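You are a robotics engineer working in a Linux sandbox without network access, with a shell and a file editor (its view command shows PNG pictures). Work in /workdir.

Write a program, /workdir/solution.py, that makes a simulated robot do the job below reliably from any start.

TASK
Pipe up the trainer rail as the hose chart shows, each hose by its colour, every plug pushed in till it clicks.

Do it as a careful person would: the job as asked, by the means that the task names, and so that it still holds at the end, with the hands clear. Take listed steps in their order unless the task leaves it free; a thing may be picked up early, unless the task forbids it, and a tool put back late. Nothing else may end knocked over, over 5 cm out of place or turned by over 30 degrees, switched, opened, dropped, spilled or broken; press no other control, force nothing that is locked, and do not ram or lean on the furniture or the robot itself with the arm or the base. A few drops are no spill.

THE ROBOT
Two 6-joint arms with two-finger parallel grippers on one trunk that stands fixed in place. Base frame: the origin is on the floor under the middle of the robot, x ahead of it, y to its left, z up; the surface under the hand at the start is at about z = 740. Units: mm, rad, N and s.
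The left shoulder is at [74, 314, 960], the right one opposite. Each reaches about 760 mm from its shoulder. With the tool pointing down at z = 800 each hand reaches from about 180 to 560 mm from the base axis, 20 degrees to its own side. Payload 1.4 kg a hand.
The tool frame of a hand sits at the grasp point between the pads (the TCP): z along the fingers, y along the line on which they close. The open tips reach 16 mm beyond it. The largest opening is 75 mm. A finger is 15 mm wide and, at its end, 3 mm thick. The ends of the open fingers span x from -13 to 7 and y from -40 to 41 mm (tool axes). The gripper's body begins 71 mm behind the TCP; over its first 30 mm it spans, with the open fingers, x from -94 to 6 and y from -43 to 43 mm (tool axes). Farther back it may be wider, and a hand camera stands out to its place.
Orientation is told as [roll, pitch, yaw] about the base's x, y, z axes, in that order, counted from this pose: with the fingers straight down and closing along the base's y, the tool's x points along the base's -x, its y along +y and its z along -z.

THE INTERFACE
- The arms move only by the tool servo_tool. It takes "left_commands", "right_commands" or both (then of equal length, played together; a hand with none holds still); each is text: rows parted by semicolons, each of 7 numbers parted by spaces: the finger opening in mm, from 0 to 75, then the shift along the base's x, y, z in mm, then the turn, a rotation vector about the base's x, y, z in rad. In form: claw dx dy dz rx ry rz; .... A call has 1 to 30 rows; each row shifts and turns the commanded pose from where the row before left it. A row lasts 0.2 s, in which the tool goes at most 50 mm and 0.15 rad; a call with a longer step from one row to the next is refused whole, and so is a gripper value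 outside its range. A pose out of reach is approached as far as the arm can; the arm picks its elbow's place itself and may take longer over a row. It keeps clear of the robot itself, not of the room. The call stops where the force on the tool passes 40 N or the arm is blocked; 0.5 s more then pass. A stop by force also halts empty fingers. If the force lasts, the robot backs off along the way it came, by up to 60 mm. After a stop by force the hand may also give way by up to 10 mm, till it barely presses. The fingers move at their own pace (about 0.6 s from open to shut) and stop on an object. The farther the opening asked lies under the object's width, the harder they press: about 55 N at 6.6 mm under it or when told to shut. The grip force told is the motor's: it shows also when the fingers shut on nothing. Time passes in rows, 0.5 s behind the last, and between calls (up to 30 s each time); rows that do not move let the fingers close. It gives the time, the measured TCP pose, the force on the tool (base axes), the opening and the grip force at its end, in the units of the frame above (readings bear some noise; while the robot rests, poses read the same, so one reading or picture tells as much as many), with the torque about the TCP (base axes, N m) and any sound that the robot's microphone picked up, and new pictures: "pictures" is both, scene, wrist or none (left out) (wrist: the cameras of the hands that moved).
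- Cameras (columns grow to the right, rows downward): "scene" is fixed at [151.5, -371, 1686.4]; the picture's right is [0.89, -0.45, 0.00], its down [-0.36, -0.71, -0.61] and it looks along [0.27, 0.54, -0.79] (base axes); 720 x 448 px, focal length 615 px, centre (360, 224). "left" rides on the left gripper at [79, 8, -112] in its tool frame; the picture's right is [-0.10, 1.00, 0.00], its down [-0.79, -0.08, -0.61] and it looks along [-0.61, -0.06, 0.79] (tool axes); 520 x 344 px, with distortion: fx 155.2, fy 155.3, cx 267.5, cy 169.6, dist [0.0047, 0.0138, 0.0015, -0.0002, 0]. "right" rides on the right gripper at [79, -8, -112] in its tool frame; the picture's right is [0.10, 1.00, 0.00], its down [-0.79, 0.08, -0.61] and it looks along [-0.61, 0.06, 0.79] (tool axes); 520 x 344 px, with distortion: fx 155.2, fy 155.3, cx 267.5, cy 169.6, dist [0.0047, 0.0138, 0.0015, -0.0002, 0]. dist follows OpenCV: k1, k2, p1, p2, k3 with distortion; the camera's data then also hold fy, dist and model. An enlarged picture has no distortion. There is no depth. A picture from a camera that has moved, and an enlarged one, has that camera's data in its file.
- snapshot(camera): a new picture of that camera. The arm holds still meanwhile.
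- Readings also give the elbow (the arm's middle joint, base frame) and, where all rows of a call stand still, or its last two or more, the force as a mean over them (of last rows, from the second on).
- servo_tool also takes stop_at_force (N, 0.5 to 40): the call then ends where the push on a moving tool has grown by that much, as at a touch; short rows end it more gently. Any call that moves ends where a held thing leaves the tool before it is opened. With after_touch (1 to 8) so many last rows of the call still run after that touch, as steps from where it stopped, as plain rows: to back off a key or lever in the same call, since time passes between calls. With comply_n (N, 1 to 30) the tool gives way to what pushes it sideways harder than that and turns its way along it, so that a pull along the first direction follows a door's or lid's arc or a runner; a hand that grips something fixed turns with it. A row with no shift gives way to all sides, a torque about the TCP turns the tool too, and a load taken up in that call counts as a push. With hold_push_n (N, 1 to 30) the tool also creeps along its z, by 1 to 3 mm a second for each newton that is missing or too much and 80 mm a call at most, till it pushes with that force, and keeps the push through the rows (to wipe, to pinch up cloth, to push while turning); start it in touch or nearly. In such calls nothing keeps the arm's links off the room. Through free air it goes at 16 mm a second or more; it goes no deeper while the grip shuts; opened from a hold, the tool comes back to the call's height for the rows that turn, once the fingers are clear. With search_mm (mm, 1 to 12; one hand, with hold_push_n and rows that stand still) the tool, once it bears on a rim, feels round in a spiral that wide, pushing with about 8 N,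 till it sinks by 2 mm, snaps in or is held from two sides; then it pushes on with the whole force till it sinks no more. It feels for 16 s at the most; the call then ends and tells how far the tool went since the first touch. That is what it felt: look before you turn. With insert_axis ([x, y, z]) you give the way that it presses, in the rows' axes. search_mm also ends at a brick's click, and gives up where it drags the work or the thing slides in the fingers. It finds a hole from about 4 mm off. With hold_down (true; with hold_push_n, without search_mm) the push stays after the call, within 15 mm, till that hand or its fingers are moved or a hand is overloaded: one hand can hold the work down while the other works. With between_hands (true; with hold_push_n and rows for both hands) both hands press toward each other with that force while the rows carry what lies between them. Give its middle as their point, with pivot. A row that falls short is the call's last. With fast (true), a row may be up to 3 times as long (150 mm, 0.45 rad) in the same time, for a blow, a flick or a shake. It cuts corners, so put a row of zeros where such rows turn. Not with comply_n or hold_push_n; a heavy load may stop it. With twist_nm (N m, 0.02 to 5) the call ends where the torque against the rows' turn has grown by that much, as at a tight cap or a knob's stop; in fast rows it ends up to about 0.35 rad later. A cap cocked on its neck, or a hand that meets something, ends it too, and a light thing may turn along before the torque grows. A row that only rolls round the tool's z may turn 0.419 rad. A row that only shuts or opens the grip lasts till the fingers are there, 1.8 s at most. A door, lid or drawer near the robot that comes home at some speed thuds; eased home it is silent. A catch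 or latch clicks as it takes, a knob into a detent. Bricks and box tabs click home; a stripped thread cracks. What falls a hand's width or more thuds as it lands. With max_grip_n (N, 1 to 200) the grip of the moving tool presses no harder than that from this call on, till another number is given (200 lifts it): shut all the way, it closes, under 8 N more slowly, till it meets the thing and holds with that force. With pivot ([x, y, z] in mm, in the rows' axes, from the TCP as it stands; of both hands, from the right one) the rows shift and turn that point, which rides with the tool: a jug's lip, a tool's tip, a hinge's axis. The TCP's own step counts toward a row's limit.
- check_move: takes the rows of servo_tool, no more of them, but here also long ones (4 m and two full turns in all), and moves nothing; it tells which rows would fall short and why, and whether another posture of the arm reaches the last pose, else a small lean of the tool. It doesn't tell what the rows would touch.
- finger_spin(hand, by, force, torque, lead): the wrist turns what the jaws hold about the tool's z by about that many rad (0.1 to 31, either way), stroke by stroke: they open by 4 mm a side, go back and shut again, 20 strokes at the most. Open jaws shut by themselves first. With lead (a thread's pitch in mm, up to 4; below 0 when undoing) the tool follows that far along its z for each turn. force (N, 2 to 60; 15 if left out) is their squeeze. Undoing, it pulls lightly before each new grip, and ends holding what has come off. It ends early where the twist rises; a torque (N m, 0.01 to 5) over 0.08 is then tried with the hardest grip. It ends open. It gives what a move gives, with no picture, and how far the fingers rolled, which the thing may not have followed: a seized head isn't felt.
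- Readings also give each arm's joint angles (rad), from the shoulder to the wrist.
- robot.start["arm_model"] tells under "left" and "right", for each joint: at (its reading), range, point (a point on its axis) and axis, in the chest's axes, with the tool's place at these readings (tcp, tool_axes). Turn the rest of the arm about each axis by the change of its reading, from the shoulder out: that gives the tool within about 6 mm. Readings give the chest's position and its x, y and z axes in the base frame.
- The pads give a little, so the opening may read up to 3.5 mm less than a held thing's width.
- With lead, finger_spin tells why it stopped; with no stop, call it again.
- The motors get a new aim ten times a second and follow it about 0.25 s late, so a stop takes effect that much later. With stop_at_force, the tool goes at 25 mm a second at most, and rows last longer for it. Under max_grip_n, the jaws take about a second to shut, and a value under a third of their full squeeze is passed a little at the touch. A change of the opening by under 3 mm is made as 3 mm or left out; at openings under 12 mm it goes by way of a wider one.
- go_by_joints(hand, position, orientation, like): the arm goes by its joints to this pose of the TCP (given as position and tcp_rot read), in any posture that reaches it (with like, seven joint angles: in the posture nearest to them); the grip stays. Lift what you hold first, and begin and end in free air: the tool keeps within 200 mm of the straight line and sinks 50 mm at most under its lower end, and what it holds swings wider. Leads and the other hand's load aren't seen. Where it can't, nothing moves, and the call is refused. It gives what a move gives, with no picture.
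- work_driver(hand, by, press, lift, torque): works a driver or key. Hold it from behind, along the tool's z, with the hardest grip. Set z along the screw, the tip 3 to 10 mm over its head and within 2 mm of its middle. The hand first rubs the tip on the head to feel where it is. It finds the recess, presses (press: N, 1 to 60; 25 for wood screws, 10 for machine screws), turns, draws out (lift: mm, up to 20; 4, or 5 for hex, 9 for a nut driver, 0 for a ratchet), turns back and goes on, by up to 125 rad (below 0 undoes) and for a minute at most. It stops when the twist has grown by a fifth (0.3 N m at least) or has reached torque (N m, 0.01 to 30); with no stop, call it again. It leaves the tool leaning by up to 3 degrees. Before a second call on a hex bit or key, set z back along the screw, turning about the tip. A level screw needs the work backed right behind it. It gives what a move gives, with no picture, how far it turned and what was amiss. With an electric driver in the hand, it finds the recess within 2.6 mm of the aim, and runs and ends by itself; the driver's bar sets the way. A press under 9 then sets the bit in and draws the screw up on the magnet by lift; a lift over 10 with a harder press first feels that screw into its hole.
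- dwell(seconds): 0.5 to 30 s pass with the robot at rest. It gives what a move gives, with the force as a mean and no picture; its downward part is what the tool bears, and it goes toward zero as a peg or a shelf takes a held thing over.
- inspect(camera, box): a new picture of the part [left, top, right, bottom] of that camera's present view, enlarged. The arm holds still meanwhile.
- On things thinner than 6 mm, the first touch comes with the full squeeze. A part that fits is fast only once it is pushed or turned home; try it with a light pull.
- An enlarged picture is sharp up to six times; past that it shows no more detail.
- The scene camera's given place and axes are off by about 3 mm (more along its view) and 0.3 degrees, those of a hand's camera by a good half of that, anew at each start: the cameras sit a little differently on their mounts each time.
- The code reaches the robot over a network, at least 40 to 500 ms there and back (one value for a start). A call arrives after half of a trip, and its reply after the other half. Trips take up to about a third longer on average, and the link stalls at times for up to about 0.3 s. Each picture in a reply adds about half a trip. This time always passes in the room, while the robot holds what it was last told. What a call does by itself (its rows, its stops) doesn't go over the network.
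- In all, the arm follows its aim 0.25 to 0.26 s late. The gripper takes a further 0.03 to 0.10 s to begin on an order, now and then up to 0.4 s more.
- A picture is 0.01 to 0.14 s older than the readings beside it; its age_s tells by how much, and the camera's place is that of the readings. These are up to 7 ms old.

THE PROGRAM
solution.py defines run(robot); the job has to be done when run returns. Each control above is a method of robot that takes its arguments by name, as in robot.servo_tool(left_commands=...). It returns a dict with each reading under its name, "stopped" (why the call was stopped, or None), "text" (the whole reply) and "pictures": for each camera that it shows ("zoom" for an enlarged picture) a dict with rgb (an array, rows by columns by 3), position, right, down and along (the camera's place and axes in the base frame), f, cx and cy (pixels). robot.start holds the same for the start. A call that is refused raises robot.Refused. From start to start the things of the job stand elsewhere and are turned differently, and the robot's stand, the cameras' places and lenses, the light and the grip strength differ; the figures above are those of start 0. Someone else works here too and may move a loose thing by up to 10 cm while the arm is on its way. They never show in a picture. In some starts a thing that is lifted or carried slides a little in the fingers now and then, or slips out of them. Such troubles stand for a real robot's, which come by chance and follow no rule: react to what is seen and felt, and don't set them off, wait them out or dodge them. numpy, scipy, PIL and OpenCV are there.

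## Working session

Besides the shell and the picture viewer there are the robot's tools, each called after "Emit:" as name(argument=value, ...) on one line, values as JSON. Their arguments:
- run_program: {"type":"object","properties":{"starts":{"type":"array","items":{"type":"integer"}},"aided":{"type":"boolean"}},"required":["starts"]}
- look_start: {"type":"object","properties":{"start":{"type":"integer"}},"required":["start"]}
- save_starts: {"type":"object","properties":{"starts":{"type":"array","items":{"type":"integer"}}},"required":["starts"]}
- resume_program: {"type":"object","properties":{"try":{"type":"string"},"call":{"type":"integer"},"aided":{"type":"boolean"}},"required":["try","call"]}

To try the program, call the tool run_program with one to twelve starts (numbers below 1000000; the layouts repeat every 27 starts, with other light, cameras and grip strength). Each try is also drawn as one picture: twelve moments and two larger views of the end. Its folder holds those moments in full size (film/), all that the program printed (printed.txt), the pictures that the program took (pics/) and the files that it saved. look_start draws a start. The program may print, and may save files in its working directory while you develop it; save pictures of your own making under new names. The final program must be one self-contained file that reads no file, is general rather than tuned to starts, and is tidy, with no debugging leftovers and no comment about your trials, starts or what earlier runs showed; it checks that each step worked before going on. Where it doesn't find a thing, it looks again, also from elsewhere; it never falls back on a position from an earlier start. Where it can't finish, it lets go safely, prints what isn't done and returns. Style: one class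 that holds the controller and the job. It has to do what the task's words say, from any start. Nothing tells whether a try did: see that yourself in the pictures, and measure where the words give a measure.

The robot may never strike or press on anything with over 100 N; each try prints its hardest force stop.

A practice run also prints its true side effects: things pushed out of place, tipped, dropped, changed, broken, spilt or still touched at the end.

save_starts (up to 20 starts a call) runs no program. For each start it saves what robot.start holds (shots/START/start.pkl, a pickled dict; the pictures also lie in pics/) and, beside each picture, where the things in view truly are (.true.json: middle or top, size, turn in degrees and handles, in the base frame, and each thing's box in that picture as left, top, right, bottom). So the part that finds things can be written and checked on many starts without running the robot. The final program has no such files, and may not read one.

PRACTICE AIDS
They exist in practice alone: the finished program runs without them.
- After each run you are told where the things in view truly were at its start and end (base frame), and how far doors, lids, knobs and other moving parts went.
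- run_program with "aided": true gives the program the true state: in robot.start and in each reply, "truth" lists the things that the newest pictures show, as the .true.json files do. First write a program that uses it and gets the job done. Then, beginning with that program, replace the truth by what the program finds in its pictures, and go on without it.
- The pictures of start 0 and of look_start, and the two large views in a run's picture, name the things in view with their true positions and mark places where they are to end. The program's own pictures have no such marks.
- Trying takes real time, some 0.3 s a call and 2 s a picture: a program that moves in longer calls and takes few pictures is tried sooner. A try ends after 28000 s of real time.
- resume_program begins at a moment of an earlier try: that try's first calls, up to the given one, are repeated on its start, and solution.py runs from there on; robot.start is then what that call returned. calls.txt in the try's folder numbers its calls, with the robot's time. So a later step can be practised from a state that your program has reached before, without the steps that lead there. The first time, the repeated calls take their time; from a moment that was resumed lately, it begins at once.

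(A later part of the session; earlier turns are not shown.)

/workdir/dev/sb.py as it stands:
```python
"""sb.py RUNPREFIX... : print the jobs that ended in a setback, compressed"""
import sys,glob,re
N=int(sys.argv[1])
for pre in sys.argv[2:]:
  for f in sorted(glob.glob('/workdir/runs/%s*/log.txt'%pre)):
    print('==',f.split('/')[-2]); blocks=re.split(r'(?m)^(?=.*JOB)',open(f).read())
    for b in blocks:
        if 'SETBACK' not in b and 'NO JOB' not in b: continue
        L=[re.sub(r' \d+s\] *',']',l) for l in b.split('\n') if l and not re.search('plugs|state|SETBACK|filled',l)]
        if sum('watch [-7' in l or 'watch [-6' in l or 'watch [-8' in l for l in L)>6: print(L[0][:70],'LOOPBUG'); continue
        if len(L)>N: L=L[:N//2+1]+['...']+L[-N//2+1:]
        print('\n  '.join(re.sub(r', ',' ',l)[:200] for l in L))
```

```bash
cd /workdir; sed -n 1040,1545p dev/sol.py
```

```text
        """Enter the loose plugs' metal parts in the map, in the colour of their hose."""
        for index, colour in enumerate(COLOURS):
            for plug in self.loose_plugs(colour):
                along, aside, _ = apply(np.linalg.inv(plug["frame"]), MAP_POINTS).transpose(2, 0, 1)
                half = np.interp(along, (-PLUG_TAIL, -12, 17, 18, PLUG_TIP), (4, 6, 7, 3.5, 3.5), 0, 0)
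                self.litter[(np.abs(aside) < half) & (self.litter == BARE)] = index

    def forget(self, *ys):
        """Drop what is known of the table between these places along the rail."""
        for station in STATIONS[(STATIONS > min(ys) - 115) & (STATIONS < max(ys) + 115)]:
            self.sightings.pop(station, None)

    def open_ports(self, colour):
        return [port for port, (_, _, wanted) in enumerate(CHART) if wanted == colour and port not in self.filled]

    def anchors(self, colour):
        """The places along the rail at which a hose is plugged in."""
        return [y for port, (_, y, wanted) in enumerate(CHART) if wanted == colour and port in self.filled]

    def loose_plugs(self, colour):
        """As many of the best sightings of a colour as it has ports to fill."""
        seen = [plug for found in self.sightings.values() for plug in found if plug["colour"] == colour]
        return apart(seen, lambda plug: (plug["score"], plug["frame"]))[:len(self.open_ports(colour))]

    def stretches(self, colour, starts, outward):
        """Short stretches of a hose, traced from a plug or out toward one that isn't seen.

        Each faces that plug and has its reach to it, and tells what lies on it and how much it would snag if lifted.
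        """
        path = trace(self.litter, colour, starts, HOSE_LENGTH if outward else 0.67 * HOSE_LENGTH)
        found = []
        for k, (x, y, way) in enumerate(path):
            frame = lying(x, y, way if outward else way + np.pi)
            labels = on_map(self.litter, apply(frame, np.mgrid[-4:5, -1:2, 0:1].reshape(3, -1).T))
            under = [other for other in COLOURS if other != colour and np.mean(labels == COLOURS.index(other)) > 0.4]
            found.append(dict(colour=colour, frame=frame, reach=HOSE_LENGTH - k * STEP if outward else k * STEP,
                              under=under[0] if under else None))
        return [dict(stretch, snag=self.snag(found, stretch["reach"])) for stretch in found]

    def snag(self, stretches, reach):
        """The cost of lifting a hose at this reach, for the hoses that lie on it just behind.

        A loose one slides off, and a fitted one does no harm to a plug whose port lies within its loop.
        """
        costs = [0]
        for stretch in stretches:
            if stretch["under"] and reach - 10 < stretch["reach"] < reach + 85:
                right, left = ZONES[stretch["under"]]
                within = reach < 0 and all(right < PORTS[port, 1] < left for port in self.open_ports(stretch["colour"]))
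                costs.append(10 if within or len(self.open_ports(stretch["under"])) == 2 else 70)
        return max(costs)

    def hose(self, colour):
        """What the survey shows of a hose: its loose plugs, its stretches, and its span along the rail."""
        plugs, stretches = self.loose_plugs(colour), []
        tails = [[(*apply(plug["frame"], -PLUG_TAIL * X)[:2], heading(plug["frame"]) + np.pi)] for plug in plugs]
        for plug, tail in zip(plugs, tails):
            own = self.stretches(colour, tail, False)
            plug["snag"] = self.snag(own, plug["reach"])
            stretches += own
        if len(plugs) < len(self.open_ports(colour)):
            cells = MAP_POINTS[self.litter == COLOURS.index(colour)][::15]
            starts = (sum(tails, [])
                      or [(-30, y + aside, np.pi) for y in self.anchors(colour) for aside in range(-12, 13, 3)]
                      or [(x, y, way) for x, y, _ in cells for way in np.arange(0, 6.2, 0.4)])
            if starts:
                stretches += [stretch for stretch in self.stretches(colour, starts, True) if stretch["reach"] < 215]
        ys = [part["frame"][1, 3] for part in plugs + stretches]
        return dict(plugs=plugs, stretches=stretches, span=(round(min(ys)), round(max(ys))) if ys else None)

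    def depth_in(self, port):
        """How deep a plug of the right colour sits in this port, seen from where the hand is; None if there is none."""
        views = [self.look(PORTS[port] - 15 * X, width) for width in (110, 260)]
        self.register(views)
        starts = [pose(position=-back * X) for back in (0, 4, 8, 12)]
        plug, share = refit_plug(views[0], CHART[port][2], in_port(port, HOME), (4, 0.3, 0.3, 0.4, 0.03, 0.03), starts)
        return plug[0, 3] + PLUG_TIP if share > 0.35 else None

    # ------------------------------------------------------------ choosing what to do

    def clutter(self, part, first, last, half=18):
        """The share of a strip along a plug or a stretch of hose that other things take up."""
        along, aside = np.mgrid[first:last, -half:half + 1]
        found = on_map(self.litter, apply(part["frame"], np.stack([along, aside, 0 * along], -1)))
        return np.mean((found >= 0) & ((found != COLOURS.index(part["colour"])) | (np.abs(aside) > 12)))

    def shadow(self, frame):
        """How much the fitted plugs and their hoses are in the way of a hand at this place."""
        shadows = [shadow_of(port, frame[:3, 3]) for port in self.filled]
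        for colour in COLOURS:
            if not self.open_ports(colour):
                nearest = np.linalg.norm(loop_of(colour) - frame[:2, 3], axis=1).min()
                shadows.append(np.interp(nearest, (18, 34), (1.2, 0)))
        return max(shadows, default=0)

    def grasps(self, part, places, ways, pitches):
        """Ways to take a plug or a stretch of hose, each with its cost."""
        frame = part["frame"]
        setbacks = [job for job in self.setbacks
                    if job["part"]["colour"] == part["colour"] and distance(job["part"]["frame"], frame) < 25]
        for along in places:
            # A loop of hose that stands up over a plug shows on the map as lying ahead of it.
            cost = (300 * self.clutter(part, along - 12, along + 10) + 55 * self.shadow(frame) + part["snag"]
                    + 60 * (part["reach"] < 0) * self.clutter(part, along + 10, along + 45) + 0.4 * abs(along))
            for backward, hand, pitch in itertools.product(ways, HANDS, pitches):
                side = apply(self.rail(), frame[:3, 3])[1] * (1 if hand == "left" else -1)
                failures = sum(2 + (hand == job["hand"]) + (pitch == job["pitch"]) + (along == job["along"])
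                               for job in setbacks)
                yield dict(part=part, hand=hand, pitch=pitch, along=along, backward=backward,
                           cost=cost + 20 * abs(pitch - pitches[0]) + 0.05 * max(0, 50 - side) + 5 * failures)

    @staticmethod
    def grasp_of(job, frame=None):
        return grasp_pose(job["part"]["frame"] if frame is None else frame, job["pitch"], job["along"], job["backward"])

    def can_hold(self, job, *frames):
        """Whether the job's hand can hold its part at these frames, and lift it from the first."""
        tools = [self.grasp_of(job, frame) for frame in frames]
        return self.can_take(job["hand"], *tools, shifted(tools[0], Z * (CARRY_Z - PLUG_RADIUS)))

    def fitting(self, plugs):
        """The cheapest way to take one of a hose's loose plugs straight to a port."""
        jobs = []
        for plug in plugs:
            place, ports = plug["frame"][:3, 3], self.open_ports(plug["colour"])
            twins = [other["frame"][:3, 3] for other in plugs if other is not plug]
            for port in ports:
                cost = sum(40 * shadow_of(port, twin) for twin in twins)
                if len(ports) == 2:
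                    # The left plug belongs in the left port, and the one that draws the hose out goes first.
                    on_left = all(place[1] > twin[1] for twin in twins)
                    low, high = sorted((place[1], PORTS[port, 1]))
                    cost += 50 * (on_left != (port == ports[0])) + 12 * (on_left != (PORTS[port, 1] > place[1]))
                    cost += 50 * any(low + 15 < twin[1] < high - 15 for twin in twins)
                for job in self.grasps(plug, (0, -4), (False,), PITCHES):
                    failures = sum(past.get("port") == port and past["hand"] == job["hand"] for past in self.setbacks)
                    strain = self.strain(job["hand"], port, job["pitch"])
                    jobs.append(dict(job, port=port, cost=job["cost"] + cost + strain + 8 * failures))
        return next((job for job in cheapest(jobs)
                     if self.can_hold(job, job["part"]["frame"], in_port(job["port"], HOME))), None)

    def free_spot(self, job, goal):
        """Where the job's hand can lay its part so that the plug lies free, near goal and facing the rail."""
        part, spots = job["part"], []
        to_part = pose(position=-X * (part["reach"] + PLUG_TAIL))
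        slack, anchors = 0.8 * (HOSE_LENGTH - part["reach"]), self.anchors(part["colour"])
        yaws = [2.4, -2.4, 1.9, -1.9, 1.4, -1.4] if job["backward"] else [0, 0.6, -0.6, 1.2, -1.2]
        for x, y, yaw in itertools.product(range(-195, -60, 25), part["frame"][1, 3] + np.arange(-240, 241, 20), yaws):
            plug = lying(x, y, yaw)
            spot = plug @ to_part
            change = gap_between(part["frame"], spot)
            if (ROOM[0] + 40 < y < ROOM[1] - 40 and TABLE_EDGE < spot[0, 3] < -50
                    and np.linalg.norm(change * [1, 1, 0, 0, 0, 70]) > 45
                    and all(np.hypot(spot[0, 3] + 37, spot[1, 3] - anchor) < slack for anchor in anchors)):
                cost = (250 * self.clutter(dict(part, frame=plug), -45, 36, 26) + 12 * abs(yaw) + 0.1 * abs(x + 85)
                        + 55 * self.shadow(plug) + 0.06 * abs(y - goal) + 0.05 * abs(change[1]))
                spots.append(dict(spot=spot, cost=cost))
        return next((entry["spot"] for entry in cheapest(spots)[:300] if self.can_hold(job, entry["spot"])), None)

    def shifting(self, hose, goal):
        """The cheapest way to draw one end of a hose to a better place, by its plug or by the hose behind it."""
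        jobs = [job for plug in hose["plugs"] for job in self.grasps(plug, (0, -4, 13), (False, True), SHIFT_PITCHES)]
        jobs += [dict(job, cost=job["cost"] + 6 + 0.25 * stretch["reach"]) for stretch in hose["stretches"][2::3]
                 for job in self.grasps(stretch, (0,), (False, True), HOSE_PITCHES)]
        for job in cheapest(dict(job, cost=job["cost"] + EASY + 10 * job["backward"]) for job in jobs):
            spot = self.free_spot(job, goal) if self.can_hold(job, job["part"]["frame"]) else None
            if spot is not None:
                return dict(job, spot=spot)
        return None

    def flight(self, job, frame):
        """The legs on which the job's hand lifts its hose from this frame and lays it in its slot."""
        shoulder = apply(np.linalg.inv(self.rail()), self.shoulder(job["hand"]))
        return flight_path(self.grasp_of(job, frame), job["toward"], job["descent"] + Y * job["slot"], job["yaw"],
                           job["pitch"] * (job["part"]["reach"] < 0), shoulder)

    def lifting(self, hose, slot):
        """The cheapest way to lift a loose hose into a slot: by a plug or, unless it is curled, by its middle."""
        jobs = []
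        for part in hose["stretches"][::2] + hose["plugs"]:
            ends = [plug["frame"][:3, 3] - part["frame"][:3, 3] for plug in hose["plugs"] if plug is not part]
            off_middle, common = abs(part["reach"] - HOSE_LENGTH / 2), dict(slot=slot, toward=unit(sum(ends, X)))
            if part["reach"] < 0:
                jobs += [dict(job, **common, yaw=0, descent=DESCENT_BY_PLUG * (1, side, 1), cost=job["cost"] + 14)
                         for job in self.grasps(part, (0, -4), (False,), PITCHES) for side in (1, -1)]
            elif off_middle < 22 and all(np.linalg.norm(end) > 115 for end in ends):
                jobs += [dict(job, **common, yaw=yaw, descent=DESCENT_BY_MIDDLE * (1, 1, 1 + off_middle / 200),
                              cost=job["cost"] + 0.3 * off_middle + 15 * (np.pi / 2 - abs(yaw))
                              + 2 * abs(yaw - heading(self.grasp_of(job) @ pose(DOWN))))
                         for job in self.grasps(part, (0,), (False, True), HOSE_PITCHES[:1])
                         for yaw in (np.pi / 2, -np.pi / 2, 1.25, -1.25)]
        return next((job for job in cheapest(jobs) if self.can_hold(job, job["part"]["frame"])
                     and self.can_take(job["hand"], *sum(self.flight(job, job["part"]["frame"]), [])[::-1])), None)

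    def job_for(self, colour, hose, slot):
        """The job that fits a hose or lays it in a slot or, where that is hard, one that makes it easier."""
        job = self.fitting(hose["plugs"]) if slot is None else self.lifting(hose, slot)
        moves = 10 * sum(other["part"]["colour"] == colour for other in self.shifts)
        if job is None or job["cost"] > EASY + moves:
            goal = np.mean(PORTS[self.open_ports(colour), 1]) if slot is None else slot
            shift = self.shifting(hose, goal)
            if shift and (job is None or shift["cost"] + moves < job["cost"]):
                job = shift
        return job and dict(job, cost=job["cost"] + moves * ("port" not in job))

    def next_job(self, hoses, by_hose_alone):
        """Finish a hose that has one end in; else take the first step of the best order for the loose ones."""
        for colour, hose in hoses.items():
            if self.anchors(colour) and (hose["plugs"] or by_hose_alone):
                job = self.job_for(colour, hose, None)
                if job or not by_hose_alone:
                    return job
            elif self.anchors(colour):
                return None
        spans = {colour: hose["span"] for colour, hose in hoses.items() if hose["span"] and not self.anchors(colour)}
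        covers = {(stretch["under"], colour)
                  for colour in spans for stretch in hoses[colour]["stretches"] if stretch["under"]}
        jobs, limits = {}, (min(self.range_of("left")), max(self.range_of("right")))
        while True:
            efforts = {step: job["cost"] if job else 1000 for step, job in jobs.items()}
            step = first_step(spans, covers, limits, efforts)
            if step is None or step in jobs:
                return jobs.get(step)
            jobs[step] = self.job_for(step[0], hoses[step[0]], step[1])

    # ------------------------------------------------------------ handling plugs and hoses

    def find_again(self, part, frame):
        """Where a plug or a stretch of hose lies, seen from close above; None if it isn't near this frame."""
        self.register([self.look(frame[:3, 3] + 30 * Z, 300)])
        view = self.look(frame[:3, 3], 130)
        if part["reach"] >= 0:
            return find_hose(view, part["colour"], frame)
        near = [plug["frame"] for plug in lying_plugs(view, part["colour"]) if distance(plug["frame"], frame) < 40]
        return min(near, key=lambda seen: distance(seen, frame), default=None)

    def sight(self, job, frame):
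        """Hover over the job's part and find it there, looking from either side too if something hides it."""
        hover = shifted(self.grasp_of(job, frame), Z * HOVER)
        sides = [shifted(hover, 15 * Z + aside * frame[:3, 1]) for aside in (30, -30)]
        for stand in [hover] + [side for side in sides if self.can_take(self.hand, side)]:
            if not self.travel(stand):
                break
            found = self.find_again(job["part"], frame)
            if found is not None and (stand is hover or self.travel(hover)):
                return found
        return None

    def take(self, colour, frame):
        """Shut the fingers on what lies at this frame, which centres it between them. Gives their gap."""
        gap = self.grip(SHUT)
        between = np.linalg.inv(self.tool()) @ frame
        between[1, 3] = 0
        askew = np.arctan2(between[1, 0], abs(between[1, 1])) * np.sign(between[1, 1])
        self.held = dict(colour=colour, frame=between @ pose(turn(-Z * askew)), gap=gap)
        return gap

    def pick(self, job):
        """Look at the job's part from close by and take it. False if it isn't there or isn't in the fingers."""
        part = job["part"]
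        frame, self.claw = part["frame"], AJAR
        for _ in range(3):
            found = self.sight(job, frame)
            if found is None:
                return False
            change, frame = gap_between(frame, found), found
            if np.linalg.norm(change[:3]) < 10 and abs(change[5]) < 0.2:
                break
            if not self.can_hold(job, frame):
                return False
        by_hose = part["reach"] >= 0
        deeper = 3 if by_hose else np.clip(frame[2, 3] - PLUG_RADIUS + 1, 1, 4)
        lowered = shifted(self.grasp_of(job, frame), -Z * deeper)
        if not self.move(shifted(lowered, 22 * Z), lowered, pace=8):
            return False
        gap = self.take(part["colour"], frame)
        return 2.5 < gap < 7 if by_hose else (12.5 if "port" in job else 5) < gap < 16.5

    def holding(self, frame):
        """The tool's pose that puts the held part at this frame."""
        return frame @ np.linalg.inv(self.held["frame"])

    def held_at(self):
        return self.tool() @ self.held["frame"]

    def has_hold(self):
        return self.reading[self.hand + "_finger_gap"] > 0.5 * self.held["gap"]

    def follow(self, legs):
        """Take the held part along these legs of tool poses, and back again if it snags. True if it arrives."""
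        passed, self.trim = [self.tool()], np.zeros(3)
        for leg in legs:
            free = self.move(*leg, pace=12 if leg is legs[-1] else 22)
            if not self.has_hold():
                return False
            if not free or distance(self.aim[self.hand], self.read_tool(self.hand)) > SNAG:
                self.move(*passed[::-1], pace=22)
                return False
            passed += leg
        return True

    def carry(self, job, end):
        """Bring the held part low over the table to this frame, first drawing it out from under what covers it."""
        ahead = max(0, int(job["part"]["reach"]) + 20)
        covered = self.clutter(job["part"], job["along"] + 10, min(ahead, 60) + 34, 8) > 0.05
        legs = carry_path(self.held_at(), end, 40 * covered)
        return self.follow([[self.holding(frame) for frame in leg] for leg in legs])

    def let_go(self):
        self.grip(AJAR + 3)
        self.held, self.trim = None, np.zeros(3)
        tool = self.tool()
        self.move(shifted(tool, 25 * Z), shifted(tool, 50 * Z - 10 * X), pace=20)

    def watch(self, port):
        """The held plug's tip as seen from its port's mouth; None if the plug isn't seen."""
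        views = [self.look(PORTS[port] - 15 * X, width) for width in (110, 330)]
        self.register(views)
        plug, share = find_held_plug(views[0], self.held["colour"], self.held_at())
        if share < 0.25 or not self.has_hold():
            return None
        tip = apply(plug, PLUG_TIP * X) - PORTS[port]
        if share > 0.5 and tip[0] < -10:
            self.trust_grip(views[0], plug)
        self.held["frame"] = np.linalg.inv(self.tool()) @ plug
        return tip

    def pressing(self, port, depth_in, forces, leans):
        """Commanded poses at which the soft arm pushes the plug, that deep in a port, with these forces and leans."""
        angles, wanted, _ = self.solve(self.hand, self.holding(in_port(port, depth_in)))
        tool, axes, points = self.chain(self.hand, angles)
        to_read = np.linalg.inv(self.correction(self.hand, angles))
        torques = np.cross(axes, apply(to_read, PORTS[port] + X * depth_in) - points) @ to_read[:3, :3] / 1000
        rest, pivot = np.linalg.inv(tool) @ shifted(wanted, self.trim), apply(to_read, PORTS[port] + X * depth_in / 2)
        bent = [self.chain(self.hand, angles + torques @ force / STIFFNESS)[0] @ rest for force in forces]
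        return [about(to_read[:3, :3] @ lean, pivot) @ aim for aim, lean in zip(bent, leans)]

    def peck(self, port):
        """Bring the tip from just before the port onto it and press lightly, so that it enters if it meets the hole."""
        before = self.aim_for(self.holding(in_port(port, -4)))
        near = self.rows_through([self.aim[self.hand], before], 8) + [np.zeros(6)]
        onto = self.pressing(port, 7, np.outer((0, 3, 6, 9, 9, 6, 3, 0), X), np.zeros((8, 3)))
        self.play(near + self.rows_through([before, onto[0]], 4) + self.rows_through(onto, 40))

    def push(self, port, force, lift, sway):
        """Press the entered plug home and ease off again. The latch takes only a straight plug. True if it clicks."""
        load = np.r_[np.linspace(0, 1, 9), [1] * (13 if sway else 3), np.linspace(1, 0, 8)[1:]]
        phase = (np.arange(len(load)) - 8) * np.pi / 7
        leans = load[:, None] * (NOSE_DOWN * Y + sway * (np.outer(np.cos(phase), Y) + np.outer(np.sin(phase), Z)))
        aims = self.pressing(port, 12, np.outer(load, (force, 0, lift)), leans)
        heard = len(self.sounds)
        self.play(self.rows_through([self.aim[self.hand], *aims], 40))
        return "snap" in self.sounds[heard:]

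    def grip_serves(self, port):
        """Whether the plug sits in the fingers so that it can be pushed home."""
        along, _, up = apply(np.linalg.inv(self.held["frame"]), (-1, 0, 11))
        return -10 < along < 4.5 and abs(up) < 4.5 and self.solve(self.hand, self.holding(in_port(port, HOME)))[2]

    def seat(self, port):
        """Feel the held plug into a port and push it till it clicks."""
        pushes, offsets = list(PUSHES), list(PECKS)
        tip = self.watch(port)
        if tip is not None and tip[0] < -6 and self.grip_serves(port):
            near = self.holding(in_port(port, -6))
            tip = self.watch(port) if self.move(near, pace=10) and self.arrive(near) else None
        while tip is not None and pushes and offsets and self.grip_serves(port):
            off_middle = np.hypot(*tip[1:])
            if off_middle < 2.5 and tip[0] > 1.5 + off_middle:
                if self.push(port, *pushes.pop(0)):
                    return True
            else:
                self.trim[1:] = np.clip(self.trim[1:] - 0.7 * np.clip(tip[1:] - offsets.pop(0), -3, 3), -12, 12)
                self.peck(port)
            tip = self.watch(port)
        return False

    def put_back(self, job):
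        """Draw the held plug away from its port and lay it on the table."""
        frame = self.held_at()
        if frame[2, 3] > 25:
            self.move(self.holding(shifted(frame, X * min(0, -PLUG_TIP - 25 - frame[0, 3]))), pace=10)
            job = dict(job, part=dict(job["part"], frame=self.held_at()))
            spot = self.free_spot(job, frame[1, 3])
            self.carry(job, lying(-100, frame[1, 3], 0) if spot is None else spot)

    def fit(self, job):
        """Take the held plug to its port and seat it. True once it is seen to sit there."""
        port = job["port"]
        arrived = self.carry(job, in_port(port, -16))
        in_place = arrived and (self.seat(port) or not self.has_hold())
        if self.has_hold() and not in_place:
            self.put_back(job)
        self.let_go()
        return in_place and self.confirm(port)

    def confirm(self, port):
        """Check from above that a port's plug is home; if it stands out, take it again and push."""
        self.filled.discard(port)
        for pitch in PITCHES[:3] + PITCHES[:1]:
            self.use(min(HANDS, key=lambda hand: self.strain(hand, port, pitch) + 15 * (hand != self.hand)))
            self.claw = AJAR + 3
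            self.travel(shifted(grasp_pose(in_port(port, HOME), pitch), 50 * Z - 10 * X))
            depth_in = self.depth_in(port)
            if depth_in is not None and depth_in < TIGHT:
                depth_in = self.depth_in(port)
            if depth_in is None:
                continue
            if depth_in > TIGHT or depth_in > LATCHED and port in self.pressed_again:
                self.filled.add(port)
                return True
            self.press_again(port, depth_in, pitch)
        return False

    def press_again(self, port, depth_in, pitch):
        """Take a plug that stands out of its port and push it home."""
        plug = in_port(port, depth_in)
        grasp = grasp_pose(plug, pitch)
        if self.move(shifted(grasp, 22 * Z), grasp, pace=14) and self.take(CHART[port][2], plug) > 12:
            if depth_in > LATCHED:
                self.push(port, *PUSHES[1])
                self.pressed_again.add(port)
            else:
                self.seat(port)
        self.let_go()

    def lay(self, job):
        """Take the held hose to its slot or the held part to its spot, and let go of it. True if it got there."""
        self.shifts.append(job)
        arrived = self.follow(self.flight(job, self.held_at())) if "slot" in job else self.carry(job, job["spot"])
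        self.let_go()
        return arrived

    def do(self, job, hose):
        """Carry out one job and forget the stretch of table that it may have changed."""
        self.use(job["hand"])
        if not self.pick(job):
            self.let_go()
            done, goals = False, []
        elif "port" in job:
            done, goals = self.fit(job), [PORTS[job["port"], 1]]
        elif "slot" in job:
            done, goals = self.lay(job), [job["slot"] - LAID_WIDTH / 2, job["slot"] + LAID_WIDTH / 2]
        else:
            done, goals = self.lay(job), [job["spot"][1, 3]]
        if not done:
            self.setbacks.append(job)
        if done and "slot" in job:
            self.forget(*hose["span"])
            self.forget(*goals)
        else:
            self.forget(*hose["span"], *goals)

    # ------------------------------------------------------------ the job

    def review(self, ports):
        """Look at these ports again, along the rail, starting from the side of the working hand."""
        for port in sorted(ports, reverse=self.hand == "right"):
            if not self.confirm(port):
                self.forget(*ZONES[CHART[port][2]])

    def pipe_up(self):
        in_vain = 0
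        for _ in range(MAX_JOBS):
            if len(self.filled) == len(PORTS):
                self.review(self.filled)
            if len(self.filled) == len(PORTS) or in_vain > 2 * len(VIEWPOINTS):
                return
            self.survey(VIEWPOINTS[in_vain % len(VIEWPOINTS)])
            hoses = {colour: self.hose(colour) for colour in COLOURS if self.open_ports(colour)}
            job = self.next_job(hoses, by_hose_alone=self.searched)
            self.searched = job is None
            if job:
                self.do(job, hoses[job["part"]["colour"]])
            else:
                in_vain += 1
                self.review(port for colour, hose in hoses.items() for port in self.open_ports(colour)
                            if len(hose["plugs"]) < len(self.open_ports(colour)))
                self.sightings.clear()

    def get_ready(self):
        """Calibrate both arms on the rail. False if it can't be found."""
        self.park()
        for hand in HANDS[::-1]:
            self.use(hand)
            if not self.calibrate():
                print("The %s hand's camera did not find the rail." % hand)
                return False
        return True

    def run(self):
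        try:
            if self.get_ready():
                self.pipe_up()
        except self.robot.Refused as refusal:
            print("The robot refused a call:", refusal)
            self.let_go()
        self.park()
        for port, (name, _, colour) in enumerate(CHART):
            if port not in self.filled:
                print("Not done: the %s hose is not in %s." % (colour, name))


def run(robot):
    HoseFitter(robot).run()
```

```bash
cd /workdir; python3 dev/sb.py 10 040 | head -60; cat dev/tail.py | head -120; cat dev/mk.sh
```

```text
== 040_start168
== 040_start177
[384]JOB red (-152 -138 8 a-109) left P 0.15 along r160  -> (-135 -165 8 a69) cost 86 cpu 0.2
  [392]pick True reg FAIL 0/0 d0.0 gap 4.0 tool (-161 -132 18 a67) pad [-0.4 -0.0 -0.7]
  [394]servo carry lag [0.0 0.0 0.0] F [-0.2 0.0 -0.3] ['left hand out of reach approached as far as the arm can: row 6 (row 6: joint 6 at its end (1 is at the shoulder); short by 1.0 mm and 0.087 rad)'
  [395]carry FAILED gap 4.0
[499]JOB red (-170 -117 8 a-105) left P 0.15 along r160  -> (-135 -165 8 a69) cost 156 cpu 0.2
  [507]pick True reg FAIL 0/0 d0.0 gap 4.6 tool (-168 -115 18 a55) pad [-0.9 0.0 -0.6]
  [509]servo carry lag [0.0 0.0 0.0] F [-0.7 0.4 0.1] ['left hand out of reach approached as far as the arm can: row 4 (row 4: joint 6 at its end (1 is at the shoulder); short by 2.0 mm and 0.105 rad)']
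  [510]carry FAILED gap 4.6
== 040_start179
[159]JOB yellow (-146 -238 8 a-27) left P 0.72 along 0  -> 6 cost 7 cpu 0.5
  [163]servo pick lag [0.0 0.0 0.0] F [-0.8 -0.2 2.1] ['stopped in row 9 (left hand): the force on the tool passed its limit at 40 N (the readings are from after the stop); the commanded pose is now the
  [163]pick False reg 231/243 d0.6 gap 27.4 tool (-155 -237 18 a153) pad None
== 040_start206
== 040_start233
== 040_start260
[162]JOB yellow (-146 -238 8 a-27) left P 0.72 along 0  -> 6 cost 7 cpu 0.5
  [167]servo pick lag [0.0 0.0 0.0] F [-0.6 0.2 -0.3] ['stopped in row 8 (left hand): the force on the tool passed its limit at 40 N (the readings are from after the stop); the commanded pose is now the
  [167]pick False reg 230/244 d0.8 gap 26.8 tool (-155 -233 18 a153) pad None


import pickle, time, copy, os, traceback
np.set_printoptions(suppress=True, linewidth=200)
R1 = lambda a, n=1: np.round(a, n).tolist()
def place(F): return '(%.0f %.0f %.0f a%.0f)' % (*F[:3, 3], np.degrees(heading(F)))
_refit, _fitcam = refit_plug, fit_camera
LAST = {}
def refit_plug(*a, **k):
    r = _refit(*a, **k); LAST['fit'] = r; return r
_held = find_held_plug
def find_held_plug(*a):
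    r = _held(*a); LAST['fit'] = r; return r
def fit_camera(*a, **k):
    r = _fitcam(*a, **k); LAST.setdefault('all', []).append(r[2]); return r
class Counter:
    def __init__(s, robot): s.r = robot; s.n = 0; s.start = robot.start; s.Refused = robot.Refused
    def __getattr__(s, k):
        f = getattr(s.r, k)
        def g(**kw):
            s.n += 1; return f(**kw)
        return g
class Dev(HoseFitter):
    SKIP = ('robot', 'views', 'states', 'lens', 'arms', 'reading', 'logf', 'tag')
    def __init__(self, robot, resume=None):
        robot = Counter(robot); self.views = []; self.states = []; self.logf = open('log.txt', 'w'); self.tag = ''
        if resume:
            D = pickle.load(open('/workdir/runs/%s/views.pkl' % resume, 'rb'))
            st = min(D['states'], key=lambda s: abs(s['reading']['clock'] - robot.start['clock']))
            self.__dict__.update(D['fixed']); self.__dict__.update(st); self.robot = robot; robot.n = st['calls']
        else: super().__init__(robot)
    def note(self, *w, loud=False):
        line = ' '.join(map(str, ('[%d %.0fs]' % (self.robot.n, self.reading['clock']),) + w))
        print(line, file=self.logf, flush=True)
        if loud: print(line)
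    def save(self):
        st = copy.deepcopy({k: v for k, v in self.__dict__.items() if k not in self.SKIP}); st['litter'] = st['litter'].astype(np.int8)
        st['reading'] = {k: v for k, v in self.reading.items() if k not in ('pictures', 'arm_model')}; st['calls'] = self.robot.n
        self.states.append(st)
    def dump(self):
        pickle.dump(dict(states=self.states, fixed=dict(lens=self.lens, arms=self.arms), views=self.views), open('views.pkl', 'wb'))
    def servo(self, steps):
        ok = super().servo(steps); r = self.reading
        lag = gap_between(self.aim[self.hand], self.read_tool(self.hand))[:3]
        if not ok or r.get('heard') or np.linalg.norm(lag) > 9:
            extra = [l[:170] for l in r['text'].split('\n') if not l.startswith(('left_', 'right_', 'chest', 'clock', 'left joints', 'right joints', 'stops so far'))]
            self.note('  servo', self.tag, 'lag', R1(lag, 0), 'F', r[self.hand + '_wrist_force'], extra)
        return ok
    def look(self, point, width):
        v = super().look(point, width)
        self.last = len(self.views)
        self.views.append(dict(call=self.robot.n, tag=self.tag, hand=self.hand, tool=self.tool(), gap=self.reading[self.hand + '_finger_gap'], filled=set(self.filled), held=copy.deepcopy(self.held),
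                               png=cv2.imencode('.png', v['rgb'].astype(np.uint8))[1], **{k: v[k] for k in ('pose', 'f', 'centre', 'table', 'read')}))
        return v
    def register(self, views, search=False):
        a = views[0]['pose']; LAST['all'] = []; ok = super().register(views, search); m = max(LAST['all'], key=lambda m: (np.abs(m) < .6).sum()); d = gap_between(a, views[0]['pose'])
        for k, v in enumerate(views): self.views[k - len(views)]['pose'] = v['pose']
        self.reg = 'reg%s %d/%d d%.1f' % ('' if ok else ' FAIL', (np.abs(m) < .6).sum(), len(m), np.linalg.norm(d[:3]))
        if search: self.note(self.hand, self.reg)
        return ok
    def survey(self, viewpoint):
        self.save(); self.note('--- state', len(self.states) - 1); self.tag = 'survey'; super().survey(viewpoint)
    def next_job(self, hoses, by_hose_alone):
        t = time.process_time(); job = super().next_job(hoses, by_hose_alone); self.save()
        self.note('plugs', ' '.join('%s%s%s%s' % (c[:3], list(h['span'] or ()), ''.join(place(p['frame']) for p in h['plugs']), ''.join({'<' + s['under'][:3] for s in h['stretches'] if s['under']})) for c, h in hoses.items()), 'missing', 10 - len(self.filled) - sum(len(h['plugs']) for h in hoses.values()))
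        if job: self.note('JOB', job['part']['colour'], place(job['part']['frame']), job['hand'], 'P', job['pitch'], 'along', job['along'] if job['part']['reach'] < 0 else 'r%d' % job['part']['reach'], 'back' * job['backward'], '->', job['port'] if 'port' in job else 'slot %d yaw %.1f' % (job['slot'], job['yaw']) if 'slot' in job else place(job['spot']), 'cost %.0f' % job['cost'], 'cpu %.1f' % (time.process_time() - t))
        else: self.note('NO JOB')
        return job
    def pick(self, job):
        self.tag = 'pick'; ok = super().pick(job)
        self.note('  pick', ok, self.reg, 'gap', self.reading[self.hand + '_finger_gap'], 'tool', place(self.tool()), 'pad', self.held and R1(apply(np.linalg.inv(self.held['frame']), (-1, 0, 11))))
        return ok
    def follow(self, *a):
        self.tag = 'carry'; ok = super().follow(*a)
        if not ok: self.note('  carry FAILED gap', self.reading[self.hand + '_finger_gap'])
        return ok
    def watch(self, port):
        self.tag = 'watch'; tip = super().watch(port); G = self.held['frame']; self.views[-2]['plug'] = LAST['fit'][0]
        self.note('  watch', None if tip is None else R1(tip), 'share %.2f' % LAST['fit'][1], self.reg, 'pad', R1(apply(np.linalg.inv(G), (-1, 0, 11))), 'P %.2f' % np.arctan2(G[2, 0], -G[0, 0]), 'trim', R1(self.trim))
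        return tip
    def peck(self, port): self.tag = 'peck'; super().peck(port)
    def push(self, port, *a):
        self.tag = 'push'; ok = super().push(port, *a); self.note('  push', a, ok, 'tip', R1(apply(self.tool() @ self.held['frame'], PLUG_TIP * X) - PORTS[port])); return ok
    def depth_in(self, port):
        self.tag = 'depth'; d = super().depth_in(port); self.views[-2]['plug'] = LAST['fit'][0]; self.note('  depth', port, d and round(d, 1), 'share %.2f' % LAST['fit'][1], self.reg); return d
    def do(self, job, plugs):
        n = len(self.setbacks); super().do(job, plugs)
        if len(self.setbacks) > n: self.note('  SETBACK')
def run(robot):
    s = Dev(robot, RESUME)
    try:
        if RESUME: s.pipe_up(); s.park()
        else: s.run()
    except Exception: print(traceback.format_exc()[-1500:])
    finally:
        s.note('filled', len(s.filled), 'setbacks', len(s.setbacks), 'shifts', len(s.shifts), 'sounds', s.sounds, 'cpu %.0f' % time.process_time(), loud=True); s.dump()
#!/bin/bash
cd /workdir; { cat dev/sol.py dev/tail.py; if [ -n "$1" ]; then echo "RESUME='$1'"; else echo "RESUME=None"; fi; [ -n "$2" ] && echo "$2"; } > solution.py; python3 -m py_compile solution.py
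```

```bash
cd /workdir; for r in runs/036_* runs/039_* runs/040_*; do if grep -qi "stopped\|force" $r/calls.txt; then echo $r; grep -n -i "stopp" $r/calls.txt | head -3; fi; done; ls runs/040_start177; head -c 1500 runs/040_start177/calls.txt
```

```text
calls.txt
film
film.png
log.txt
pics
printed.txt
solution.py
views.pkl
1 3.4 s servo_tool
2 4.8 s servo_tool
3 7.8 s servo_tool
4 9.2 s servo_tool
5 9.3 s inspect
6 9.4 s inspect
7 11.8 s servo_tool
8 11.9 s inspect
9 12.1 s inspect
10 14.9 s servo_tool
11 15.0 s inspect
12 15.1 s inspect
13 18.0 s servo_tool
14 18.1 s inspect
15 18.2 s inspect
16 21.4 s servo_tool
17 24.4 s servo_tool
18 25.8 s servo_tool
19 25.9 s inspect
20 26.1 s inspect
21 28.4 s servo_tool
22 28.5 s inspect
23 28.6 s inspect
24 31.5 s servo_tool
25 31.6 s inspect
26 31.7 s inspect
27 34.5 s servo_tool
28 34.6 s inspect
29 34.8 s inspect
30 37.8 s servo_tool
31 37.9 s inspect
32 40.1 s servo_tool
33 40.2 s inspect
34 42.5 s servo_tool
35 42.6 s inspect
36 44.9 s servo_tool
37 44.9 s inspect
38 48.8 s servo_tool
39 52.0 s servo_tool
40 52.1 s inspect
41 54.4 s servo_tool
42 54.5 s inspect
43 56.8 s servo_tool
44 56.9 s inspect
45 59.2 s servo_tool
46 59.3 s inspect
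47 62.3 s servo_tool
48 65.7 s servo_tool
49 65.8 s inspect
50 66.0 s inspect
51 68.7 s servo_tool
52 69.7 s servo_tool
53 73.1 s servo_tool
54 76.1 s servo_tool
55 77.7 s servo_tool
56 83.7 s servo_tool
57 86.1 s servo_tool
58 87.1 s servo_tool
59 89.1 s servo_tool
60 91.3 s servo_tool
61 91.4 s inspect
62 93.6 s servo_tool
63 93.7 s inspect
64 97.7 s servo_tool
65 99.0 s servo_tool
66 99.1 s inspect
67 99.3 s inspect
68 101.8 s servo_tool
69 102.8 s servo_tool
70 106.2 s servo_tool
71 109.2 s servo_tool
72 115.2 s servo_tool
73 121.2 s servo_tool
74 123.6 s servo_tool
75 124.6 s servo_tool
76 126.5 s servo_tool
```

```bash
cd /workdir; sed -n '/\[159/,/\[185/p' runs/040_start179/log.txt | cut -c1-700; echo; grep -H "stopped" runs/03[3-9]_*/log.txt runs/040_*/log.txt | cut -c1-200
```

```text
[159 305s] plugs red[67, 200](-193 85 7 a-42)(-97 191 7 a-18) blu[-62, 44](-106 -54 7 a10)(-73 8 7 a-26) yel[-238, -91](-146 -238 8 a-27)(-93 -135 7 a-26) gre[-685, -575](-93 -629 7 a-44)(-98 -685 7 a-1) bla[-857, -733](-94 -733 7 a1)(-100 -850 7 a7) missing 0
[159 305s] JOB yellow (-146 -238 8 a-27) left P 0.72 along 0  -> 6 cost 7 cpu 0.5
[163 313s]   servo pick lag [0.0, 0.0, 0.0] F [-0.8, -0.2, 2.1] ['stopped in row 9 (left hand): the force on the tool passed its limit at 40 N (the readings are from after the stop); the commanded pose is now the measured one']
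[163 313s]   pick False reg 231/243 d0.6 gap 27.4 tool (-155 -237 18 a153) pad None
[165 316s]   SETBACK
[165 316s] --- state 12
[169 322s] plugs red[67, 200](-193 85 7 a-42)(-97 191 7 a-18) blu[-62, 44](-106 -54 7 a10)(-73 8 7 a-26) yel[-238, -91](-145 -238 7 a-27)(-92 -135 7 a-27) gre[-685, -575](-93 -629 7 a-44)(-98 -685 7 a-1) bla[-857, -733](-94 -733 7 a1)(-100 -850 7 a7) missing 0
[169 322s] JOB yellow (-92 -135 7 a-27) left P 0.5 along 0  -> 3 cost 12 cpu 0.5
[174 331s]   pick True reg 252/269 d0.7 gap 14.0 tool (-98 -131 18 a153) pad [1.9, 0.0, -0.8]
[179 338s]   watch [-19.4, -1.3, -1.5] share 0.82 reg 295/320 d1.1 pad [2.4, 0.3, -0.2] P 0.51 trim [0.0, 0.0, 0.0]
[182 340s]   watch [-6.7, -0.3, 0.1] share 0.89 reg 252/283 d0.5 pad [2.4, 0.1, -0.0] P 0.50 trim [0.0, 0.0, 0.0]
[185 344s]   watch [3.7, 0.1, 0.5] share 0.90 reg 251/265 d1.3 pad [2.3, -0.0, -0.2] P 0.50 trim [0.0, 0.2, -0.1]

runs/033_start54/log.txt:[59 86s]   servo carry lag [0.0, 0.0, 0.0] F [0.0, 0.4, 0.6] ['stopped in row 30 (right hand): the force on the tool passed its limit at 40 N (the readings are from after the 
runs/036_start150/log.txt:[92 162s]   servo pick lag [0.0, 0.0, 0.0] F [0.3, 0.7, 0.7] ['stopped in row 6 (right hand): the force on the tool passed its limit at 40 N (the readings are from after the 
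runs/039_start145/log.txt:[363 648s]   servo pick lag [0.0, 0.0, 0.0] F [-2.5, -0.2, 0.2] ['stopped in row 8 (right hand): the force on the tool passed its limit at 40 N (the readings are from after t
runs/040_start179/log.txt:[163 313s]   servo pick lag [0.0, 0.0, 0.0] F [-0.8, -0.2, 2.1] ['stopped in row 9 (left hand): the force on the tool passed its limit at 40 N (the readings are from after th
runs/040_start260/log.txt:[167 330s]   servo pick lag [0.0, 0.0, 0.0] F [-0.6, 0.2, -0.3] ['stopped in row 8 (left hand): the force on the tool passed its limit at 40 N (the readings are from after th
```

```bash
cd /workdir; sed -n '158,166p' runs/040_start179/calls.txt; ls runs/040_start179/pics | sed -n '1,3p'; ls runs/040_start179/film; sed -n '/\[35/,/\[37/p' runs/039_start145/log.txt | cut -c1-400 | head -20; sed -n '1,30p' runs/036_start150/log.txt | cut -c1-300 | grep -B3 -A3 stopped; grep -B4 -A3 stopped runs/033_start54/log.txt | cut -c1-300
```

```text
158 305.3 s servo_tool
159 305.5 s inspect
160 310.1 s servo_tool
161 310.3 s inspect
162 310.7 s inspect
163 313.2 s servo_tool
164 314.2 s servo_tool
165 316.4 s servo_tool
166 319.3 s servo_tool
000_left.json
000_left.png
000_right.json
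00_0s.png
01_39s.png
02_65s.png
03_105s.png
04_153s.png
05_194s.png
06_274s.png
07_340s.png
08_468s.png
09_649s.png
10_724s.png
11_824s.png
[351 622s]   depth 8 14.9 share 0.93 reg 187/191 d1.5
[351 622s] --- state 22
[358 637s] plugs bla[-845, -742](-100 -750 6 a-9)(-87 -801 5 a32) missing 0
[358 637s] JOB black (-100 -750 6 a-9) right P 0.72 along 0  -> 7 cost 4 cpu 0.5
[363 648s]   servo pick lag [0.0, 0.0, 0.0] F [-2.5, -0.2, 0.2] ['stopped in row 8 (right hand): the force on the tool passed its limit at 40 N (the readings are from after the stop); the commanded pose is now the measured one']
[363 648s]   pick False reg 43/48 d0.6 gap 26.8 tool (-110 -747 20 a171) pad None
[365 652s]   SETBACK
[365 652s] --- state 24
[369 657s] plugs bla[-847, -742](-86 -803 5 a33)(-104 -748 6 a-8) missing 0
[369 657s] JOB black (-104 -748 6 a-8) right P 0.62 along -4  -> 7 cost 30 cpu 0.5
[374 666s]   pick True reg 42/43 d0.2 gap 14.0 tool (-110 -746 19 a171) pad [-2.8, -0.1, 4.1]
[76 134s] --- state 4
[87 153s] plugs red[78, 211](-93 211 7 a-0)(-101 78 8 a-11) blu[-26, 93](-83 -23 6 a3)(-87 93 6 a3)<red yel[-256, -129](-111 -255 9 a0)(-97 -129 8 a1) gre[-615, -488](-58 -604 7 a8)(-70 -488 7 a7) bla[-559, -441](-39 -559 7 a-3)(-34 -443 6 a-1)<gre missing 0
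[87 153s] JOB green (-205 -557 8 a-94) right P 0.15 along r160 back -> slot -350 yaw 1.6 cost 1 cpu 0.2
[92 162s]   servo pick lag [0.0, 0.0, 0.0] F [0.3, 0.7, 0.7] ['stopped in row 6 (right hand): the force on the tool passed its limit at 40 N (the readings are from after the stop); the commanded pose is now the measured one']
[92 162s]   pick False reg 99/103 d1.7 gap 27.0 tool (-207 -559 18 a-90) pad None
[94 166s]   SETBACK
[94 166s] --- state 6
[32 34s] --- state 0
[49 59s] plugs red[-385, -263](-43 -263 6 a5)(-34 -378 8 a5)<bla blu[-187, -67](-80 -67 7 a4)(-51 -180 6 a3)<yel yel[-221, -88](-72 -221 7 a-12)(-50 -108 6 a-11) gre[-627, -494](-185 -627 6 a-14)(-158 -513 7 a-14) bla[-479, -356](-132 -356 7 a6)(-119 -471 6 a5) missing 0
[49 59s] JOB black (-119 -471 6 a5) right P 0.5 along 0  -> slot -720 yaw 0.0 cost 14 cpu 0.1
[55 68s]   pick True reg 56/78 d1.2 gap 14.1 tool (-122 -465 22 a-175) pad [3.3, -0.1, 3.4]
[59 86s]   servo carry lag [0.0, 0.0, 0.0] F [0.0, 0.4, 0.6] ['stopped in row 30 (right hand): the force on the tool passed its limit at 40 N (the readings are from after the stop); the commanded pose is now the measured one']
[62 100s]   carry FAILED gap 14.1
[64 103s]   SETBACK
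[64 103s] --- state 2
```

```bash
cd /workdir; cat > solution.py <<'EOF'
import numpy as np
def run(robot):
    def show(tag, r):
        print(tag, r['left_position'], r['left_wrist_force'], r['left_ft_torque'], r['left_finger_gap'], r['stopped'], np.round(r['left_joint angles'], 2).tolist(), r['left_elbow'])
    show('start', robot.start)
    r = robot.servo_tool(left_commands='27 0 0 -8 0 0 0; 27 0 0 -8 0 0 0; 27 0 0 -8 0 0 0; 27 0 0 -8 0 0 0; 27 0 0 -4 0 0 0; 27 0 0 0 0 0 0')
    show('-36', r)
    for k in range(9):
        r = robot.servo_tool(left_commands='27 0 0 -2 0 0 0; 27 0 0 0 0 0 0')
        show(str(-38 - 2 * k), r)
        if r['stopped']: print(r['text'][:600])
    robot.servo_tool(left_commands='27 0 0 0 0 0 0', pictures='both')
EOF
```

```text
(no output)
```

Emit:
resume_program(try="040_start179", call=162)

```text
start 179: the program ran to its end; ended at 325 s after 11 calls; force stops 0; side effects: none; picture: runs/041_start179/film.png
truly, at the start (base frame, mm): red hose middle [427.0, -116.0, 762.0]; red hose plug middle [472.0, -72.0, 748.0], turned -73.0 degrees; red hose plug middle [506.0, -183.0, 748.0], turned -73.0 degrees; blue hose middle [414.0, 388.0, 744.0]; blue hose plug middle [524.0, 407.0, 748.0], turned -112.0 degrees; blue hose plug middle [481.0, 299.0, 748.0], turned -112.0 degrees; yellow hose middle [343.0, 184.0, 744.0]; yellow hose plug middle [454.0, 192.0, 748.0], turned -117.0 degrees; yellow hose plug middle [401.0, 89.0, 748.0], turned -117.0 degrees; green hose middle [373.0, -343.0, 744.0]; green hose plug middle [483.0, -324.0, 748.0], turned -112.0 degrees; green hose plug middle [440.0, -432.0, 748.0], turned -112.0 degrees; black hose middle [342.0, -10.0, 744.0]; black hose plug middle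 [453.0, 1.0, 748.0], turned -116.0 degrees; black hose plug middle [403.0, -104.0, 748.0], turned -116.0 degrees
truly, at the end (base frame, mm): red hose plug middle [449.0, 519.0, 748.0], turned -108.0 degrees; red hose plug middle [353.0, 411.0, 748.0], turned -132.0 degrees; blue hose middle [366.0, 323.0, 744.0]; blue hose plug middle [473.0, 335.0, 748.0], turned -115.0 degrees; blue hose plug middle [441.0, 276.0, 748.0], turned -80.0 degrees; yellow hose middle [343.0, 184.0, 744.0]; yellow hose plug middle [454.0, 192.0, 748.0], turned -117.0 degrees; yellow hose plug middle [401.0, 89.0, 748.0], turned -117.0 degrees; green hose middle [364.0, -299.0, 744.0]; green hose plug middle [453.0, -303.0, 748.0], turned -132.0 degrees; green hose plug middle [450.0, -355.0, 748.0], turned -91.0 degrees; black hose middle [355.0, -465.0, 744.0]; black hose plug middle [453.0, -403.0, 748.0], turned -89.0 degrees; black hose plug middle [447.0, -519.0, 748.0], turned -83.0 degrees
start [381.9, 80.7, 812.1] [-0.4, 0.7, -0.8] [0.01, 0.01, 0.0] 27.4 None [0.62, 0.29, 0.0, 2.44, -0.39, 1.66, 0.13] [137.8, 243.9, 1212.9]
-36 [382.1, 81.7, 775.7] [-0.8, -0.3, -0.4] [0.03, 0.03, 0.0] 27.4 None [0.62, 0.44, 0.0, 2.46, -0.55, 1.66, 0.12] [168.0, 223.2, 1199.0]
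-38 [382.1, 81.6, 773.3] [0.2, -0.1, 0.0] [0.04, 0.0, 0.02] 27.4 None [0.62, 0.45, 0.0, 2.46, -0.56, 1.66, 0.13] [170.2, 221.9, 1198.1]
-40 [382.1, 81.5, 771.8] [-0.7, 0.4, 1.4] [0.04, -0.02, -0.04] 27.4 None [0.62, 0.46, 0.0, 2.46, -0.57, 1.66, 0.13] [171.0, 221.0, 1196.9]
-42 [382.1, 81.5, 769.2] [0.7, 0.6, 1.1] [0.03, 0.03, 0.01] 27.4 None [0.62, 0.47, 0.0, 2.46, -0.58, 1.66, 0.13] [173.0, 219.0, 1196.0]
-44 [382.1, 81.4, 769.0] [-1.5, 0.9, 3.3] [-0.01, 0.04, -0.04] 27.4 None [0.62, 0.47, 0.0, 2.46, -0.58, 1.66, 0.13] [173.0, 219.0, 1196.0]
-46 [382.1, 81.4, 768.7] [-2.3, 1.7, 6.8] [-0.02, 0.17, -0.04] 27.4 None [0.62, 0.47, 0.0, 2.46, -0.59, 1.66, 0.13] [173.0, 219.0, 1196.0]
-48 [382.1, 81.5, 768.6] [-4.0, 3.3, 10.1] [-0.01, 0.18, -0.04] 27.4 None [0.62, 0.47, 0.0, 2.47, -0.59, 1.66, 0.13] [173.9, 218.7, 1194.8]
-50 [381.9, 81.6, 768.4] [-5.4, 4.5, 10.5] [-0.03, 0.19, -0.08] 27.4 None [0.62, 0.47, 0.0, 2.47, -0.6, 1.66, 0.13] [173.9, 218.7, 1194.8]
-52 [381.8, 81.6, 768.2] [-7.6, 4.9, 14.8] [-0.01, 0.22, -0.1] 27.4 None [0.62, 0.47, 0.0, 2.48, -0.61, 1.66, 0.13] [173.9, 218.7, 1194.8]
-54 [381.9, 81.6, 767.8] [-8.6, 5.6, 16.5] [-0.05, 0.28, -0.17] 27.4 None [0.62, 0.47, 0.0, 2.48, -0.61, 1.66, 0.13] [173.8, 217.8, 1195.2]
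```

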